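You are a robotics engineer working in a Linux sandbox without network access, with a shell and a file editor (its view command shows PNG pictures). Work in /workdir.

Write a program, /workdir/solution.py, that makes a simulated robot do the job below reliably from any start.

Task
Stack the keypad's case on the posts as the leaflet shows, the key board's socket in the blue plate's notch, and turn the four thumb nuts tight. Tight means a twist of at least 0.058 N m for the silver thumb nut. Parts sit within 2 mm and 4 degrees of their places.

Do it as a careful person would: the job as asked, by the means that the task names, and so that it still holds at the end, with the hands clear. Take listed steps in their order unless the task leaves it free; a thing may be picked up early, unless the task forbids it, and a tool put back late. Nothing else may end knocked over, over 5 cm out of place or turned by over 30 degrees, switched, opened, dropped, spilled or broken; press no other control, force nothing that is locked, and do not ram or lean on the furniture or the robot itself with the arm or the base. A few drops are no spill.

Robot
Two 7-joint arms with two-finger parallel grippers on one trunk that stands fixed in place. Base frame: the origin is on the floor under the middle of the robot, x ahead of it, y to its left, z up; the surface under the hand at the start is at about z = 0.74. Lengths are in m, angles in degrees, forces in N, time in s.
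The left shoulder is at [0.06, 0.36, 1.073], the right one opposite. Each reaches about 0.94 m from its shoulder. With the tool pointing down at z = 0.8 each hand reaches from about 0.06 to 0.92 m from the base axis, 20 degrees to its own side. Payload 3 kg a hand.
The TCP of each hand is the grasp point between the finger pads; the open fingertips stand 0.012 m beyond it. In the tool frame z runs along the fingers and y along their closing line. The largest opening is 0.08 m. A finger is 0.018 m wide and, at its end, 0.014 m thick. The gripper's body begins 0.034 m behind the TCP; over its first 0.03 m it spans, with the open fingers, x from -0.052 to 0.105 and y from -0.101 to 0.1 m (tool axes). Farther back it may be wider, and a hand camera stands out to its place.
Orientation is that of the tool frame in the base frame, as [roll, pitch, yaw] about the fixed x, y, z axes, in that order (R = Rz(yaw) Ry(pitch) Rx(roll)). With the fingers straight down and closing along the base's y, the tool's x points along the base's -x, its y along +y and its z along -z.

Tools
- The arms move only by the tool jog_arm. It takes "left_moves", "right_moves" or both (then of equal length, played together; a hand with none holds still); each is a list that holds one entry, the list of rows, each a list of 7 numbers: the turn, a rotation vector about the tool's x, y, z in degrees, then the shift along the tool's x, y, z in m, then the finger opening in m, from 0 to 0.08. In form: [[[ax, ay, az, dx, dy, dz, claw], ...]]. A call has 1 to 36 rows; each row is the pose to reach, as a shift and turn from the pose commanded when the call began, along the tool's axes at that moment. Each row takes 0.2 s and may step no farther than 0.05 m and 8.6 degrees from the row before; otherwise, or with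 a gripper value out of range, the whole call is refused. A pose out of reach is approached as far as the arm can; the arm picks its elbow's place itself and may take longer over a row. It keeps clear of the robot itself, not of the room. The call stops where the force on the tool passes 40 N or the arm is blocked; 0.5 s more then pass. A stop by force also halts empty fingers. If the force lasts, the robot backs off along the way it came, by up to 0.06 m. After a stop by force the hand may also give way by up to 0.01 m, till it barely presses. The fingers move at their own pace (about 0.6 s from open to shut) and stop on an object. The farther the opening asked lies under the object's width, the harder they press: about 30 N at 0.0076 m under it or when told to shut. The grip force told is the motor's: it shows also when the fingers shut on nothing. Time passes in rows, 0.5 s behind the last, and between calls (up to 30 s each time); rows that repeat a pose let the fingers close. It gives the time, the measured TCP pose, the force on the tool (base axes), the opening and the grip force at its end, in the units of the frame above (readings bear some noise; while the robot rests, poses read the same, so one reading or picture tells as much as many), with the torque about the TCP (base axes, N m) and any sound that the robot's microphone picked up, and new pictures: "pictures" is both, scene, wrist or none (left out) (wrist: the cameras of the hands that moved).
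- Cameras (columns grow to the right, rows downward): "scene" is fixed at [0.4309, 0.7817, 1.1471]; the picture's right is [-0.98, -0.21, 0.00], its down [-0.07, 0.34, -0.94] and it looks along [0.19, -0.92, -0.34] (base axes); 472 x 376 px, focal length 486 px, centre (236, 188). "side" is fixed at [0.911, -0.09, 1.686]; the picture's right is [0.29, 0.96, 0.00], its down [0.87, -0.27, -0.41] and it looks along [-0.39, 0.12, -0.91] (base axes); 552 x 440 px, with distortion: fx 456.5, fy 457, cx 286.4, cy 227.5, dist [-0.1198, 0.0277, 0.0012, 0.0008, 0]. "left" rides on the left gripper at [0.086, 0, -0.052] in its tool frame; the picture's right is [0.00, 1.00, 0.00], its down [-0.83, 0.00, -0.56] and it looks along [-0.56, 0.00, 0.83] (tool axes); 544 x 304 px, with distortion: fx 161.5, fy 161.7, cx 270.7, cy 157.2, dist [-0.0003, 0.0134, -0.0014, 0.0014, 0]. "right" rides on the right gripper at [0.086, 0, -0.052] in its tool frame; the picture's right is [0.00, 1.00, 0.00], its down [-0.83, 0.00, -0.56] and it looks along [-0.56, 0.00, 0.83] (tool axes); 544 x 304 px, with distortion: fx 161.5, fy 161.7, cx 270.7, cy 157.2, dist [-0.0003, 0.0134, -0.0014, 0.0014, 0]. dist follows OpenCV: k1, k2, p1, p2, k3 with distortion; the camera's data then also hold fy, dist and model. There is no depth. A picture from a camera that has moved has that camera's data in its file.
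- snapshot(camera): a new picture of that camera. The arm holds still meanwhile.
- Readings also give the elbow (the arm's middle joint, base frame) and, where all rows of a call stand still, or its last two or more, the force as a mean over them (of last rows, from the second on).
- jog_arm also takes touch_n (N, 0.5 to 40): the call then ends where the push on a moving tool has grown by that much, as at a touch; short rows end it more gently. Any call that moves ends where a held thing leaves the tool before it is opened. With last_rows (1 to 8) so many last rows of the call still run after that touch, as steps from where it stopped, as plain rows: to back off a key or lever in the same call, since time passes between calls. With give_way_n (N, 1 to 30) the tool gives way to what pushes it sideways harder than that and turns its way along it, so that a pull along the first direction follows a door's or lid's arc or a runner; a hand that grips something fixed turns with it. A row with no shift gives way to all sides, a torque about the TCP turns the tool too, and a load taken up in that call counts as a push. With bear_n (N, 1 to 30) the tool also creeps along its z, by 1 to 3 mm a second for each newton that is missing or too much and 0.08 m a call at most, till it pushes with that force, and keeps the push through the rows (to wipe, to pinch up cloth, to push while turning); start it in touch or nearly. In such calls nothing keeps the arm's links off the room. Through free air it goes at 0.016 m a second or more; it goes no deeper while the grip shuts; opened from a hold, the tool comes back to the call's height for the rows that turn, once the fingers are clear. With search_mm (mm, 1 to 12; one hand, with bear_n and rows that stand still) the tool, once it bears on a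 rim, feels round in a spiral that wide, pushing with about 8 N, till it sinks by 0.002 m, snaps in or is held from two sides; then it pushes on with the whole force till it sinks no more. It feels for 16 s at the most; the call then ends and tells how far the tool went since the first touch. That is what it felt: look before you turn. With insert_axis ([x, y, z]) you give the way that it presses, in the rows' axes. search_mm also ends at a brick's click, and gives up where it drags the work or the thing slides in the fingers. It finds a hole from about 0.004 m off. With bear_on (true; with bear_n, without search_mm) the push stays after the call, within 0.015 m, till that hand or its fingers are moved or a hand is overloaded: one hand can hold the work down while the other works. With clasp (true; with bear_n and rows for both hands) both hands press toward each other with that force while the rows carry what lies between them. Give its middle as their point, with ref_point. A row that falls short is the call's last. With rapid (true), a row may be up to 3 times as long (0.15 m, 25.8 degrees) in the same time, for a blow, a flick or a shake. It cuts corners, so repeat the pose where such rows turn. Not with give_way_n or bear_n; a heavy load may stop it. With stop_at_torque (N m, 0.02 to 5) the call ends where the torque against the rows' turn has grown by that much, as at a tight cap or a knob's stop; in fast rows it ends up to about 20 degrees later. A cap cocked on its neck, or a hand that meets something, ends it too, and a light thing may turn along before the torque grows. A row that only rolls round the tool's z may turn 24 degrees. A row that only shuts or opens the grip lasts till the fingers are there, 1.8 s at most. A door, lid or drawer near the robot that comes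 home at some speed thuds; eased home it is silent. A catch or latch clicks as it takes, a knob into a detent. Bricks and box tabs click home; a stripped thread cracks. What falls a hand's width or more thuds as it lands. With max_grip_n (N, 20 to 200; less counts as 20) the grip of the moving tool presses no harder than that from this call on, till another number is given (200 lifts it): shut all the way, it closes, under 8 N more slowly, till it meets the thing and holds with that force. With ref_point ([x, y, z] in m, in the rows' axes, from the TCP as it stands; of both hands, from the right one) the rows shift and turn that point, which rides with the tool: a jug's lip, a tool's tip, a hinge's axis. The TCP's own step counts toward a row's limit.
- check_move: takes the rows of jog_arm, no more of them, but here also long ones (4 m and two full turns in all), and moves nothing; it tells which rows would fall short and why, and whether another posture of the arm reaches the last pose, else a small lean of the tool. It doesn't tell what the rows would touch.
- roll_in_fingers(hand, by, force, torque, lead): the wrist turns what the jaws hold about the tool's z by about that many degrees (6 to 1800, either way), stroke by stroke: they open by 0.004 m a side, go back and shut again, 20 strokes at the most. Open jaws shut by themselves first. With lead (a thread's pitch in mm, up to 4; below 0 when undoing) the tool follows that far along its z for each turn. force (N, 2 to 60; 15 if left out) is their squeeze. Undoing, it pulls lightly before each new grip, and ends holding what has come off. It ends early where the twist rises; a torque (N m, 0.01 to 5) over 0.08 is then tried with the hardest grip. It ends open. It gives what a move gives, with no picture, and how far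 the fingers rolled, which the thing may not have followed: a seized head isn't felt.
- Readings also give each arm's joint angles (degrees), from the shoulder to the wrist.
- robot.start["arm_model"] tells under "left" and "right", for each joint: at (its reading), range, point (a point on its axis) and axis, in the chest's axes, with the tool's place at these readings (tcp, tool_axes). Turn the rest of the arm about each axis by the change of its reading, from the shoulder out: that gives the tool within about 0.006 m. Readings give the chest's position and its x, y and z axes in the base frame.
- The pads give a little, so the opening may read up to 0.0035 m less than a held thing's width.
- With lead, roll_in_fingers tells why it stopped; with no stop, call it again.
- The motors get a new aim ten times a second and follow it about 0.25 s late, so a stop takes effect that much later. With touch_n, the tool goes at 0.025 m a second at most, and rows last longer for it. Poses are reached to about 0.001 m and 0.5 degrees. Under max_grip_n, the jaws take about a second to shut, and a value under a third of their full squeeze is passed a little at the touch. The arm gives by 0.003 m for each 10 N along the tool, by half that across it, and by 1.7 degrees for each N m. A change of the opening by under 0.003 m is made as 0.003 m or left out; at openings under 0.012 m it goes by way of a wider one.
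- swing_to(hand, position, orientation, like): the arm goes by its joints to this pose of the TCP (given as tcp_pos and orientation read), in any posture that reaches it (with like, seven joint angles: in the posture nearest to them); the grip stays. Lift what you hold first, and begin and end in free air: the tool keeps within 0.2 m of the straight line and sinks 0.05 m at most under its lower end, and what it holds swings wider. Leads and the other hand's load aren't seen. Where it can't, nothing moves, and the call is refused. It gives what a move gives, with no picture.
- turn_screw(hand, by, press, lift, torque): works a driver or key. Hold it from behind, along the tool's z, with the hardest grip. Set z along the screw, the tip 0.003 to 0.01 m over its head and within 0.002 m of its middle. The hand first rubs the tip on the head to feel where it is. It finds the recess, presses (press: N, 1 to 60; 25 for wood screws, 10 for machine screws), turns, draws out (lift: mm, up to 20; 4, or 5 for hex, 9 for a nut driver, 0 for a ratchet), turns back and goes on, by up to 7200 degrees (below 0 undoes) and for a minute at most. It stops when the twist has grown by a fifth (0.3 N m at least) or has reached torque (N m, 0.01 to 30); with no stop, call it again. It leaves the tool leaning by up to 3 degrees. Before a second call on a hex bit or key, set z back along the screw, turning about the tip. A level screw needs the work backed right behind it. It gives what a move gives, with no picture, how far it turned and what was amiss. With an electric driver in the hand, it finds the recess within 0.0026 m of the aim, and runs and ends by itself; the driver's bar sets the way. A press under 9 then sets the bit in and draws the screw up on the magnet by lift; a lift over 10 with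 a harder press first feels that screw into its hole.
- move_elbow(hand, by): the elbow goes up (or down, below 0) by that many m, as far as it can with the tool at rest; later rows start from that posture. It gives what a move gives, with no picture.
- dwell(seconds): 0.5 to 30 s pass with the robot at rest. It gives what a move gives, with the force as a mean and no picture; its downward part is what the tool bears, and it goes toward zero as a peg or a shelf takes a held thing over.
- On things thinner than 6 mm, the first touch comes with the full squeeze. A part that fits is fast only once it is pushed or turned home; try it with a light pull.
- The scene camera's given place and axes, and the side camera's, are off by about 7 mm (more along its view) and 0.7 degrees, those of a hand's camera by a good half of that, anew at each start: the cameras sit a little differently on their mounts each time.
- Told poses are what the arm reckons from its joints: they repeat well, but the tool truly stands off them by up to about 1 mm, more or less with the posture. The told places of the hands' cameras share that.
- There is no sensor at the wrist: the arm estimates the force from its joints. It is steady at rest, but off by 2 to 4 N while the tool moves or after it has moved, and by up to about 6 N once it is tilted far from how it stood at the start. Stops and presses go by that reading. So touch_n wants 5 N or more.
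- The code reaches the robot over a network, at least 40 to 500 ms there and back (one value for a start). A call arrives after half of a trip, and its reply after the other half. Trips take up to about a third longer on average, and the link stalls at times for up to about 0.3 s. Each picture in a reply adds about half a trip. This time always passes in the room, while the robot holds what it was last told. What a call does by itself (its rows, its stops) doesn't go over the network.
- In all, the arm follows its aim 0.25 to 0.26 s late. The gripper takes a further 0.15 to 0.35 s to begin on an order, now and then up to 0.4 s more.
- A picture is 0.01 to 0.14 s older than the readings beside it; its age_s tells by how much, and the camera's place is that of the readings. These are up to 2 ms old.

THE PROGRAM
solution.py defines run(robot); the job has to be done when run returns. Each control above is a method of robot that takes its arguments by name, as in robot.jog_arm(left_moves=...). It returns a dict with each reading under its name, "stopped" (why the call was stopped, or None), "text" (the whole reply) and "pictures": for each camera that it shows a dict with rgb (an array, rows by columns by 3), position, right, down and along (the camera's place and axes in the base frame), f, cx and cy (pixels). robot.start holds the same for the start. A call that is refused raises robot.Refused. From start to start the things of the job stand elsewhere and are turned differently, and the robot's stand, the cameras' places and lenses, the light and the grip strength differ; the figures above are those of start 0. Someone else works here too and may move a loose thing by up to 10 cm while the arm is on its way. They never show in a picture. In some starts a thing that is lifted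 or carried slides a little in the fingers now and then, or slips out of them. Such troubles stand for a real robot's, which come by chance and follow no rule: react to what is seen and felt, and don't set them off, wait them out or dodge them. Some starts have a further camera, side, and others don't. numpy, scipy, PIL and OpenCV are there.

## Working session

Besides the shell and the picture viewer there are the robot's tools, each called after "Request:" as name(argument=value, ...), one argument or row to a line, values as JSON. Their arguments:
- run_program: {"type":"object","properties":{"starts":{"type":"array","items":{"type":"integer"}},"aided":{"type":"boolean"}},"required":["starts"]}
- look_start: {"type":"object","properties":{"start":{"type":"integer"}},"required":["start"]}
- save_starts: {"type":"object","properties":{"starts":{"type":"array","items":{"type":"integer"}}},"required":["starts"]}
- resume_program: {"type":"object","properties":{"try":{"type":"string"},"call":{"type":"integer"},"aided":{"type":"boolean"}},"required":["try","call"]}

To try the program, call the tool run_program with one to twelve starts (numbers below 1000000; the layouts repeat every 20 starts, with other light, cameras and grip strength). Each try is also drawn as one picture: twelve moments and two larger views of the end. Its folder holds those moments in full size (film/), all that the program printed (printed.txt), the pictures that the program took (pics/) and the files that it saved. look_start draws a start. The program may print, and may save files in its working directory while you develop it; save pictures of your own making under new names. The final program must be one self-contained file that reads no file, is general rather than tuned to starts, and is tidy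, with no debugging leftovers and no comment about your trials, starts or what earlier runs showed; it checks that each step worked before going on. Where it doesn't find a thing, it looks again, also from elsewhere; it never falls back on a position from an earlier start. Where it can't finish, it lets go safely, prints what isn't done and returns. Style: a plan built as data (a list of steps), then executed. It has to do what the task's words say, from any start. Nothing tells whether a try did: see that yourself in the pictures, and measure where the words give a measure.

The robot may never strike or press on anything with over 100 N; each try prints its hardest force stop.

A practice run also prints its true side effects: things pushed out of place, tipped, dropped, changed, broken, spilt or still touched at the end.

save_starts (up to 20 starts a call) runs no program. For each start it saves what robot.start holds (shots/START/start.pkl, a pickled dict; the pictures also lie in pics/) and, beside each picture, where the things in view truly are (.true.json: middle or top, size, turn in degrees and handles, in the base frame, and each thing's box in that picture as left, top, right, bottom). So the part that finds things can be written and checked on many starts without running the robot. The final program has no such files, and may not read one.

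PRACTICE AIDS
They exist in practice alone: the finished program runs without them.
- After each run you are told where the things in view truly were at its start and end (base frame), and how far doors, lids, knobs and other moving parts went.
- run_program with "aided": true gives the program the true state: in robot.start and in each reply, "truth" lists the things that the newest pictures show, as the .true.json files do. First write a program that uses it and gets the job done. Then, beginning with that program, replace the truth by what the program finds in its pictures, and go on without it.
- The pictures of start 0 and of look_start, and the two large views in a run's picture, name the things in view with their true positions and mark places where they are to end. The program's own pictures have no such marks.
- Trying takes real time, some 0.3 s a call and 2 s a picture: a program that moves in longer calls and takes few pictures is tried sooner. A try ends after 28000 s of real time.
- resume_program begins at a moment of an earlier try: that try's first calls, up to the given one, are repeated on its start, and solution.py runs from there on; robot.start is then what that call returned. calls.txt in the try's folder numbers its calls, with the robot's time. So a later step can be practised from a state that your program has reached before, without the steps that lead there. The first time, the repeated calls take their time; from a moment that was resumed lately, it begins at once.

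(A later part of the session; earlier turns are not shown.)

```bash
cd /workdir && for s in 98 111; do echo == $s; grep -v "\] fit \| roll \|elbow\|rate_nut\|seat_case\|recognise red" runs/035_start$s/log.txt | cut -c1-220 | grep -n -B4 -A5 "no clear grip" | head -50; done
```

```text
== 98
99-Trouble, trying to put on nut 3 and turn it tight: the thumb nut has not stayed on its post
100-[1205s cpu87 v121] sees_nut False
101-[1217s cpu95 v124] spot_nuts 0.30 [863.  48. 750.] t51 | 0.16 [733. 117. 758.] t90 | 0.11 [854.  66. 749.] t90 | 0.10 [654. -43. 789.] t51 | 0.10 [856.  81. 750.] t51 | 0.08 [772. -26. 758.] t90
102-[1242s cpu97 v127] nut_near 0.18 [878.87  50.53 749.75] tilt 90 az 145 true t90 err [145.67 -71.73  -8.25]
103:Trouble, trying to put on nut 3 and turn it tight: there is no clear grip on the thumb nut
104-[1292s cpu98 v137] sees_nut False
105-[1312s cpu99 v141] nut_near 0.49 [543.12 -90.47 749.05] tilt 0 az 0 true t0 err [ 0.12 -0.47  0.85]
106-[1326s cpu100 v141] pick thumb nut right width 15.2 at [543.12 -90.47 749.05] yaw 0.0 tilt 0.0 pinch [-3.   0.  12.5] yaw -0 lean [0. 0.] goal [647.7  49.2 790.7] yaw 90.0 tilt 0.0
107-[1338s cpu100 v141] hang_nut hung
108-[1349s cpu100 v143] sees_nut False
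--
123-[1764s cpu133 v170]   stopped: the twist at the wrist rose to the torque asked for
124-[1785s cpu133 v170] touch left 790.6 expected 794.3
125-[1785s cpu133 v170] nut_gap -1.7
126-[1793s cpu135 v173] nut_near 0.20 [873.87  47.53 750.45] tilt 90 az 130 true t90 err [140.28 -75.16  -7.55]
127:Trouble, trying to put on nut 4 and turn it tight: there is no clear grip on the thumb nut
128-[1836s cpu136 v183] sees_nut False
129-[1846s cpu137 v186] nut_near 0.22 [884.62  52.78 750.45] tilt 90 az -140 true t90 err [151.31 -66.81  -7.55]
130:Trouble, trying to put on nut 4 and turn it tight: there is no clear grip on the thumb nut
131-[1889s cpu138 v196] sees_nut False
132-[1907s cpu140 v199] nut_near 0.14 [883.37  51.78 752.12] tilt 51 az -145 true t90 err [149.77 -68.24  -7.26]
133-[1988s cpu186 v215] spot_nuts 0.22 [736. 120. 758.] t90 | 0.08 [847. 244. 750.] t51 | 0.01 [854.  46. 750.] t51 | 0.10 [ 431. -286.  749.] t51 | 0.09 [ 429. -169.  748.] t90 | 0.06 [848. 227. 749.] t51
134-[2039s cpu188 v219] nut_near 0.26 [735.87 119.03 757.65] tilt 90 az -35 true t90 err [-0.93 -0.71 -0.35]
135-[2048s cpu189 v219] pick thumb nut left width 12.9 at [735.87 119.03 757.65] yaw -35.0 tilt 90.0 pinch [-8.  0.  0.] yaw -95 lean [ 0. -0.] goal [709.83 140.45 758.65] yaw -120.0 tilt 90.0
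== 111
112-Trouble, trying to put on nut 4 and turn it tight: the thumb nut has not stayed on its post
113-[1515s cpu77 v127] sees_nut False
114-[1528s cpu84 v130] spot_nuts 0.31 [714.  15. 787.] t90 | 0.33 [890. -29. 750.] t51 | 0.25 [891.  99. 750.] t51 | 0.18 [721. 154. 756.] t180 | 0.16 [882. 125. 749.] t90 | 0.04 [845.  37. 749.] t51
115-[1556s cpu86 v134] nut_near 0.28 [713.3   14.83 787.15] tilt 90 az 35 true t90 err [-0.5   0.56  1.15]
116:Trouble, trying to put on nut 4 and turn it tight: there is no clear grip on the thumb nut
117-[1616s cpu93 v144] sees_nut False
118-[1635s cpu95 v148] nut_near 0.33 [713.55  14.83 786.45] tilt 90 az 40 true t90 err [-0.14  0.41  0.45]
119:Trouble, trying to put on nut 4 and turn it tight: there is no clear grip on the thumb nut
120-[1696s cpu102 v158] sees_nut False
121-[1714s cpu104 v162] nut_near 0.36 [713.55  14.83 787.15] tilt 90 az 35 true t90 err [-0.25  0.56  1.15]
122:Trouble, trying to put on nut 4 and turn it tight: there is no clear grip on the thumb nut
123-[1773s cpu110 v172] sees_nut False
124-[1792s cpu112 v176] nut_near 0.32 [713.8   14.08 786.45] tilt 90 az 30 true t90 err [-0.11 -0.02  0.45]
125-[1810s cpu114 v176] pick thumb nut right width 14.4 at [713.8   14.08 786.45] yaw 30.0 tilt 90.0 pinch [-10.2    0.    -7.82] yaw 30 lean [ 12. -21.] goal [673.41 -89.68 758.85] yaw 150.0 tilt 90.0
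126-[1844s cpu116 v180] nut_near 0.24 [673.41 -88.68 757.85] tilt 90 az 145 true t90 err [ 1.21  0.06 -0.15]
127-[1854s cpu117 v180] pick thumb nut right width 15.0 at [673.41 -88.68 757.85] yaw 145.0 tilt 90.0 pinch [-8.36 -0.    9.29] yaw 145 lean [-27. -39.] goal [ 673.48 -180.68  760.2 ] yaw 90.0 tilt 10.0
```

```bash
cd /workdir && for s in 89 111; do echo == $s; grep -v " roll \|elbow\|rate_nut\|seat_case" runs/035_start$s/log.txt | cut -c1-240 | grep -n -B6 -A9 "met something" | head -50; done;  grep -v " roll \|elbow\|rate_nut\|seat_case" runs/035_start85/log.txt | cut -c1-240 | grep -n -B14 -A9 "not seen in the f" | head -50
```

```text
== 89
79-[455s cpu55 v77] recognise teal plate [568.22  -1.25 765.8 ] yaw -0.5 tilt 1.4 true [568.  -1. 766.] 0.0 0
80-[464s cpu56 v77] touch left 767.1 expected 769.3
81-[471s cpu56 v77] touch left 767.0 expected 768.3
82-[471s cpu56 v77] settle teal plate True stack [568.24  -1.45 751.  ] yaw -0.5 tilt 0.0 true [568.  -1. 766.] 0.0 0
83-[481s cpu59 v79] recognise green plate [652.1  230.93 758.23] yaw -0.6 tilt 0.6 true [652. 231. 758.] 0.0 0
84-[487s cpu61 v80] feel short 8.9 z 776.2 F [0.7 2.  0. ]
85:Trouble, trying to stack the green plate: the fingers met something on their way down round the green plate
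86-[495s cpu62 v82] recognise green plate [652.15 230.72 759.25] yaw -0.5 tilt 0.9 true [652. 231. 758.] 0.0 0
87-[504s cpu65 v84] recognise green plate [652.05 230.95 758.51] yaw -0.6 tilt 0.7 true [652. 231. 758.] 0.0 0
88-[512s cpu67 v85] pick green plate left width 52.9 at [652.14 230.95 758.34] yaw -0.6 tilt 0.7 pinch [0. 0. 9.] yaw -91 lean [-0.  1.] goal [568.24  -1.45 771.8 ] yaw -0.5 tilt 0.0
89-[518s cpu67 v86] fit green plate [568.34  -1.15 804.04] yaw -0.5 tilt 0.5 sup 0.78 n 182
90-[518s cpu67 v86] see_load held [0.68 0.07 8.44] [-127.17 -127.03    0.86] -> [568.4   -0.97 804.26] yaw -0.4 tilt 0.5 true [568.  -1. 804.] 0.0 1
91-[530s cpu67 v88] recognise green plate [568.39  -1.13 768.23] yaw -0.2 tilt 1.7 true [568.  -1. 769.] 0.0 0
92-[530s cpu67 v88] settle green plate True stack [568.47  -1.25 751.  ] yaw -0.2 tilt 0.0 true [568.  -1. 769.] 0.0 0
93-[548s cpu76 v90] recognise yellow plate [651.93 -89.49 756.43] yaw 0.3 tilt 0.6 true [652. -89. 758.] 0.0 0
94-[559s cpu81 v91] pick yellow plate right width 53.1 at [651.95 -89.49 756.63] yaw 0.3 tilt 0.6 pinch [0. 0. 9.] yaw 90 lean [0. 1.] goal [567.47  -0.95 773.7 ] yaw 0.2 tilt 0.0
== 111
56-[370s cpu42 v54] fit teal plate [718.19  50.85 792.16] yaw -0.2 tilt 0.1 sup 0.96 n 180
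57-[370s cpu42 v54] see_load held [0.11 0.08 9.14] [-127.22  127.2    -0.62] -> [718.14  51.05 792.16] yaw -0.2 tilt 0.1 true [718.  51. 793.] 0.0 0
58-[382s cpu42 v56] recognise teal plate [718.46  49.77 765.03] yaw 0.1 tilt 1.1 true [718.  50. 766.] 0.0 0
59-[382s cpu42 v56] settle teal plate True stack [718.51  49.84 750.7 ] yaw 0.2 tilt 0.0 true [718.  50. 766.] 0.0 0
60-[395s cpu44 v58] recognise green plate [801.7  281.66 757.34] yaw -0.1 tilt 0.2 true [802. 281. 758.] 0.0 0
61-[402s cpu46 v59] feel short 2.4 z 768.9 F [ 0.3  0.1 -0.1]
62:Trouble, trying to stack the green plate: the fingers met something on their way down round the green plate
63-[411s cpu47 v61] recognise green plate [801.43 281.54 757.18] yaw -0.3 tilt 1.6 true [802. 281. 758.] 0.0 0
64-[420s cpu50 v63] recognise green plate [801.39 281.75 757.41] yaw -0.1 tilt 0.4 true [802. 281. 758.] 0.0 0
65-[429s cpu51 v64] pick green plate left width 52.8 at [801.51 281.78 757.48] yaw -0.1 tilt 0.3 pinch [0. 0. 9.] yaw -90 lean [0. 0.] goal [717.88  50.67 771.2 ] yaw -0.1 tilt 0.0
66-[435s cpu51 v65] fit green plate [717.55  51.16 804.05] yaw -0.0 tilt 0.5 sup 0.79 n 180
67-[435s cpu51 v65] see_load held [-0.13  0.03  8.86] [126.92 127.54  -0.66] -> [717.66  50.74 804.24] yaw -0.1 tilt 0.5 true [718.  50. 805.] 0.0 0
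68-[448s cpu52 v67] recognise green plate [717.55  50.24 767.53] yaw -0.1 tilt 1.0 true [718.  50. 769.] 0.0 0
69-[448s cpu52 v67] settle green plate True stack [717.6   50.23 750.4 ] yaw -0.1 tilt 0.0 true [718.  50. 769.] 0.0 0
70-[463s cpu56 v69] recognise yellow plate [802.3  -38.47 757.81] yaw 0.1 tilt 0.2 true [802. -39. 758.] 0.0 0
71-[473s cpu59 v70] pick yellow plate right width 53.1 at [802.28 -38.55 757.74] yaw 0.1 tilt 0.1 pinch [  0.   -27.     9.09] yaw 90 lean [ 0. -3.] goal [718.51  49.84 776.8 ] yaw 0.2 tilt 0.0
37-[330s cpu39 v40] fit blue plate [718.22 -50.97 803.55] yaw -0.5 tilt 0.4 sup 0.91 n 189
38-[330s cpu39 v40] see_load held [-17.31   0.15   8.72] [ 127.13 -127.35   -0.63] -> [718.16 -50.67 803.81] yaw -0.5 tilt 0.5 true [718. -50. 804.] 0.0 1
39-[335s cpu39 v40] feel short 19.9 z 792.2 F [0.1 1.5 1.2]
40-[336s cpu39 v41] fit blue plate [717.4  -49.39 791.83] yaw -0.5 tilt 0.3 sup 0.91 n 190
41-[336s cpu39 v41] see_load held [-17.18   0.1    8.63] [-127.21  127.24    0.31] -> [717.42 -49.28 791.76] yaw -0.5 tilt 0.2 true [718. -48. 793.] 0.0 0
42-[340s cpu39 v41] feel short 21.3 z 793.6 F [0.  0.2 0.8]
43-[341s cpu39 v42] fit blue plate [716.94 -49.78 791.73] yaw -0.0 tilt 0.4 sup 0.89 n 189
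44-[341s cpu39 v42] see_load held [-17.26   0.19   8.63] [-127.06  127.06    0.55] -> [716.95 -49.7  791.65] yaw 0.0 tilt 0.4 true [717. -49. 793.] 0.0 1
45-[355s cpu40 v44] recognise blue plate [717.37 -49.95 760.33] yaw -0.2 tilt 0.6 true [718. -50. 761.] 0.0 0
46-[355s cpu40 v44] settle blue plate True stack [717.43 -49.87 750.2 ] yaw -0.2 tilt 0.0 true [718. -50. 761.] 0.0 0
47-[370s cpu40 v46] recognise key board [768.21  81.63 756.21] yaw 89.6 tilt 5.5 true [767.  82. 766.] 269.0 5
48-[370s cpu40 v46] mark_evidence -3.0
49-[381s cpu41 v47] pick key board left width 55.0 at [768.06  81.59 756.34] yaw -90.3 tilt 5.3 pinch [ 0.    0.   18.88] yaw -91 lean [-8. -5.] goal [717.42 -51.48 763.6 ] yaw 0.1 tilt 0.0
50-[393s cpu41 v48] fit key board [714.87 -52.87 803.17] yaw -0.9 tilt 0.7 sup 0.31 n 114
51:Trouble, trying to stack the key board: the key board is not seen in the fingers
52-[416s cpu42 v50] recognise key board [768.78  81.54 756.15] yaw -90.1 tilt 5.3 true [768.  82. 766.] 270.0 5
53-[426s cpu42 v52] recognise key board [768.74  81.52 756.26] yaw -90.1 tilt 5.5 true [768.  82. 766.] 270.0 5
54-[426s cpu42 v52] mark_evidence 2.9
55-[437s cpu43 v53] pick key board left width 55.0 at [768.64  81.51 756.26] yaw -90.1 tilt 5.2 pinch [ 0.    0.   18.88] yaw -90 lean [-8. -5.] goal [717.42 -51.48 763.6 ] yaw 0.1 tilt 0.0
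56-[448s cpu43 v54] fit key board [717.63 -51.92 803.29] yaw 0.0 tilt 1.3 sup 0.39 n 111
57-[448s cpu43 v54] see_load held [ 2.22  0.   18.99] [   0.01 -171.94   -0.19] -> [717.65 -52.03 803.38] yaw 0.3 tilt 0.1 true [718. -51. 813.] 0.0 0
58-[464s cpu43 v56] recognise key board [717.32 -51.31 763.93] yaw 0.4 tilt 0.6 true [717. -51. 773.] 0.0 0
59-[464s cpu43 v56] settle key board True stack [717.3  -51.36 750.6 ] yaw 0.3 tilt 0.0 true [717. -51. 773.] 0.0 0
60-[478s cpu45 v58] recognise teal plate [ 634.1  -280.39  756.66] yaw -0.0 tilt 0.8 true [ 634. -281.  758.] 0.0 0
```

```bash
cd /workdir && for r in runs/02[1-5]_start* runs/035_start*; do grep -h -B1 "see_load" $r/log.txt 2>/dev/null | grep -A1 "fit key" | grep -v "^--" | paste - - | sed 's/.*fit key board \(\[[^]]*\]\).*sup \([0-9.]*\) n \([0-9]*\).*true \(\[[^]]*\]\).*/\2 \1 \4/' | tr '\n' ';' | sed "s|^|${r#runs/} |" | cut -c1-260; echo; done | grep -v "^$"
```

```text
021_start60 0.68 [667.85   0.14 803.63] [668.   1. 814.];
021_start64 0.78 [ 717.36 -101.56  802.86] [ 717. -101.  814.];
021_start66 0.76 [567.9   -0.16 803.88] [567.   0. 814.];
021_start68 1.00 [668.38  -1.55 803.61] [668.  -1. 814.];1.00 [666.92  -1.66 791.56] [667.  -1. 802.];
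021_start74 0.69 [516.87 -50.96 804.43] [517. -51. 814.];0.90 [516.34 -51.2  791.44] [517. -51. 802.];
025_start80 0.69 [669.07  -1.42 803.76] [669.  -1. 814.];0.79 [668.73  -1.69 791.66] [668.  -2. 802.];
025_start82 0.50 [716.45 -50.08 803.09] [718. -50. 814.];
025_start83 0.77 [718.49  97.31 804.51] [718.  98. 814.];0.75 [717.16  96.93 793.04] [717.  98. 802.];
025_start84 0.46 [716.88 -99.9  802.96] [ 718. -100.  814.];0.39 [ 717.16 -102.34  792.58] [ 719. -102.  802.];0.35 [ 717.26 -101.3   791.81] [ 719. -100.  801.];0.43 [ 718.47 -100.65  791.77] [ 721. -100.  801.];0.37 [ 717.75 -100.35  791.19] [720. -99. 801.]
025_start86 0.78 [569.74  -0.17 804.09] [569.   0. 814.];
025_start88 1.00 [667.44  -2.45 804.16] [667.  -1. 814.];
025_start91 0.65 [717.34  50.59 803.54] [718.  50. 813.];0.68 [716.96  49.73 792.64] [718.  50. 802.];
025_start92 0.71 [519.49 -50.9  803.09] [519. -50. 813.];
025_start93 0.74 [619.11 -49.   803.83] [618. -49. 814.];
025_start94 0.68 [516.54 -50.72 802.84] [518. -50. 813.];
025_start95 0.63 [718.73  50.81 804.15] [718.  51. 813.];
025_start96 0.66 [617.9   -0.63 804.27] [618.  -1. 814.];
035_start103 0.67 [717.56 101.63 803.79] [717. 100. 814.];
035_start106 0.64 [568.88  -0.87 804.47] [568.   0. 813.];
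035_start111 0.70 [717.85  50.23 803.28] [718.  50. 813.];
035_start115 0.50 [717.1   49.33 803.96] [717.  50. 814.];
035_start81 0.71 [568.68  -0.33 801.38] [569.  -1. 811.];
035_start85 0.39 [717.63 -51.92 803.29] [718. -51. 813.];
035_start87 0.79 [617.61  -0.07 803.9 ] [617.   0. 814.];
035_start89 1.00 [568.38  -1.47 804.47] [568.  -1. 813.];
035_start90 0.49 [719.42  -1.05 801.83] [717.   1. 809.];
035_start97 0.47 [666.75 -99.65 803.31] [668. -99. 814.];
035_start98 0.51 [662.05  -4.   800.85] [667.  -1. 807.];
035_start99 0.27 [612.61  -1.53 802.36] [617.   0. 806.];
```

```bash
cd /workdir && for s in 90 98 99; do echo == $s; grep -v " roll \|elbow\|rate_nut\|seat_case" runs/035_start$s/log.txt | cut -c1-240 | grep -A9 "pick key" | head -24; done
```

```text
== 90
[329s cpu45 v47] pick key board left width 55.6 at [838.82 105.34 749.23] yaw -174.1 tilt 19.6 pinch [ 0.    0.   16.19] yaw -175 lean [  3. -20.] goal [717.33 231.27 758.75] yaw -179.8 tilt 0.0
[355s cpu46 v49] recognise key board [718.47 231.23 756.65] yaw 178.8 tilt 0.4 true [719. 231. 768.] 179.0 0
[355s cpu46 v49] mark_evidence 3.0
[364s cpu46 v50] pick key board left width 55.3 at [718.52 231.27 756.78] yaw 178.8 tilt 0.4 pinch [ 0.  0. 19.] yaw -1 lean [1. 0.] goal [716.53  -0.18 763.1 ] yaw -0.3 tilt 0.0
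[374s cpu46 v51] fit key board [719.42  -1.05 801.83] yaw 1.0 tilt 2.0 sup 0.49 n 111
[374s cpu47 v51] see_load held [-0.37 -0.07 23.38] [179.47  -0.89   3.8 ] -> [716.23   0.65 799.22] yaw 0.4 tilt 2.6 true [717.   1. 809.] 0.0 1
[388s cpu47 v53] recognise key board [717.19   0.43 762.32] yaw -0.5 tilt 0.3 true [718.   0. 773.] 0.0 0
[388s cpu47 v53] settle key board True stack [717.19   0.43 750.1 ] yaw -0.5 tilt 0.0 true [718.   0. 773.] 0.0 0
[400s cpu49 v55] recognise teal plate [ 634.16 -230.95  757.2 ] yaw 0.3 tilt 0.4 true [ 634. -231.  758.] 0.0 0
[408s cpu50 v56] pick teal plate right width 52.9 at [ 634.23 -230.94  757.14] yaw 0.3 tilt 0.3 pinch [0. 0. 9.] yaw 90 lean [0. 0.] goal [718.46   0.23 768.1 ] yaw 0.3 tilt 0.0
[415s cpu50 v57] fit teal plate [717.88  -0.02 803.38] yaw 0.4 tilt 0.3 sup 0.91 n 180
[415s cpu50 v57] see_load held [-0.01 -0.06  8.61] [ 126.89 -127.17   -0.05] -> [718.06   0.13 803.59] yaw 0.3 tilt 0.3 true [718.   1. 804.] 0.0 0
[428s cpu50 v59] recognise teal plate [718.14   0.67 764.86] yaw -0.1 tilt 1.2 true [718.   1. 766.] 0.0 0
== 98
[284s cpu48 v45] pick key board left width 55.4 at [709.59 109.12 754.14] yaw -103.5 tilt 4.0 pinch [ 0.  0. 19.] yaw -103 lean [ 2. -3.] goal [666.98  -0.54 763.  ] yaw 0.1 tilt 0.0
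[295s cpu48 v46] fit key board [662.05  -4.   800.85] yaw -0.2 tilt 0.6 sup 0.51 n 113
[295s cpu48 v46] see_load held [-0.25 -0.15 25.56] [  0.63 179.04  -0.42] -> [666.55  -1.26 796.84] yaw 0.7 tilt 1.1 true [667.  -1. 807.] 0.0 0
[308s cpu48 v48] recognise key board [666.68  -0.76 762.58] yaw 0.1 tilt 0.3 true [667.   0. 773.] 0.0 0
[308s cpu48 v48] settle key board True stack [666.68  -0.79 750.  ] yaw 0.1 tilt 0.0 true [667.   0. 773.] 0.0 0
[318s cpu50 v50] recognise teal plate [ 584.37 -230.7   757.77] yaw -0.0 tilt 0.1 true [ 584. -231.  758.] 0.0 0
[325s cpu50 v51] pick teal plate right width 52.6 at [ 584.48 -230.68  757.64] yaw -0.0 tilt 0.2 pinch [0. 0. 9.] yaw 90 lean [ 0. -0.] goal [668.1    0.17 768.4 ] yaw 0.1 tilt 0.0
[331s cpu51 v52] fit teal plate [667.96   0.06 803.87] yaw 0.7 tilt 0.4 sup 0.85 n 180
[331s cpu51 v52] see_load held [-0.04 -0.12  8.76] [-126.85  127.66   -0.29] -> [667.71   0.17 803.84] yaw 0.7 tilt 0.4 true [668.   1. 805.] 0.0 0
[343s cpu51 v54] recognise teal plate [668.35   0.4  764.89] yaw -0.2 tilt 1.3 true [668.   0. 766.] 0.0 0
== 99
[275s cpu40 v45] pick key board left width 55.4 at [702.58  88.63 757.87] yaw 0.2 tilt 0.6 pinch [ 0.  0. 19.] yaw 0 lean [0. 0.] goal [617.78  -0.19 764.1 ] yaw -0.2 tilt 0.0
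[282s cpu40 v46] fit key board [612.61  -1.53 802.36] yaw -0.4 tilt 1.2 sup 0.27 n 113
[282s cpu40 v46] see_load held [ 0.31  0.14 26.03] [  0.41 178.18  -1.03] -> [618.14  -0.46 797.07] yaw 0.2 tilt 2.0 true [617.   0. 806.] 0.0 1
[295s cpu40 v48] recognise key board [617.71   0.14 763.92] yaw -0.1 tilt 0.6 true [618.   1. 773.] 0.0 0
[295s cpu40 v48] settle key board True stack [617.71   0.16 751.1 ] yaw -0.1 tilt 0.0 true [618.   1. 773.] 0.0 0
[306s cpu42 v50] recognise teal plate [ 534.42 -231.24  757.72] yaw -0.1 tilt 0.3 true [ 534. -231.  758.] 0.0 0
[313s cpu42 v51] pick teal plate right width 52.6 at [ 534.45 -231.21  757.76] yaw -0.0 tilt 0.3 pinch [0. 0. 9.] yaw 90 lean [0. 0.] goal [618.12   0.34 768.5 ] yaw 0.1 tilt 0.0
[318s cpu43 v51]   stopped: stopped in row 5 (right hand): the held thing left the tool; the commanded pose is now the measured one
Trouble, trying to stack the teal plate: the right hand did not arrive: stopped in row 5 (right hand): the held thing left the tool; the commanded pose is now the measured one
[330s cpu43 v53] recognise teal plate [ 617.62 -109.53  759.09] yaw 0.1 tilt 8.4 true [ 617. -109.  759.] 0.0 7
```

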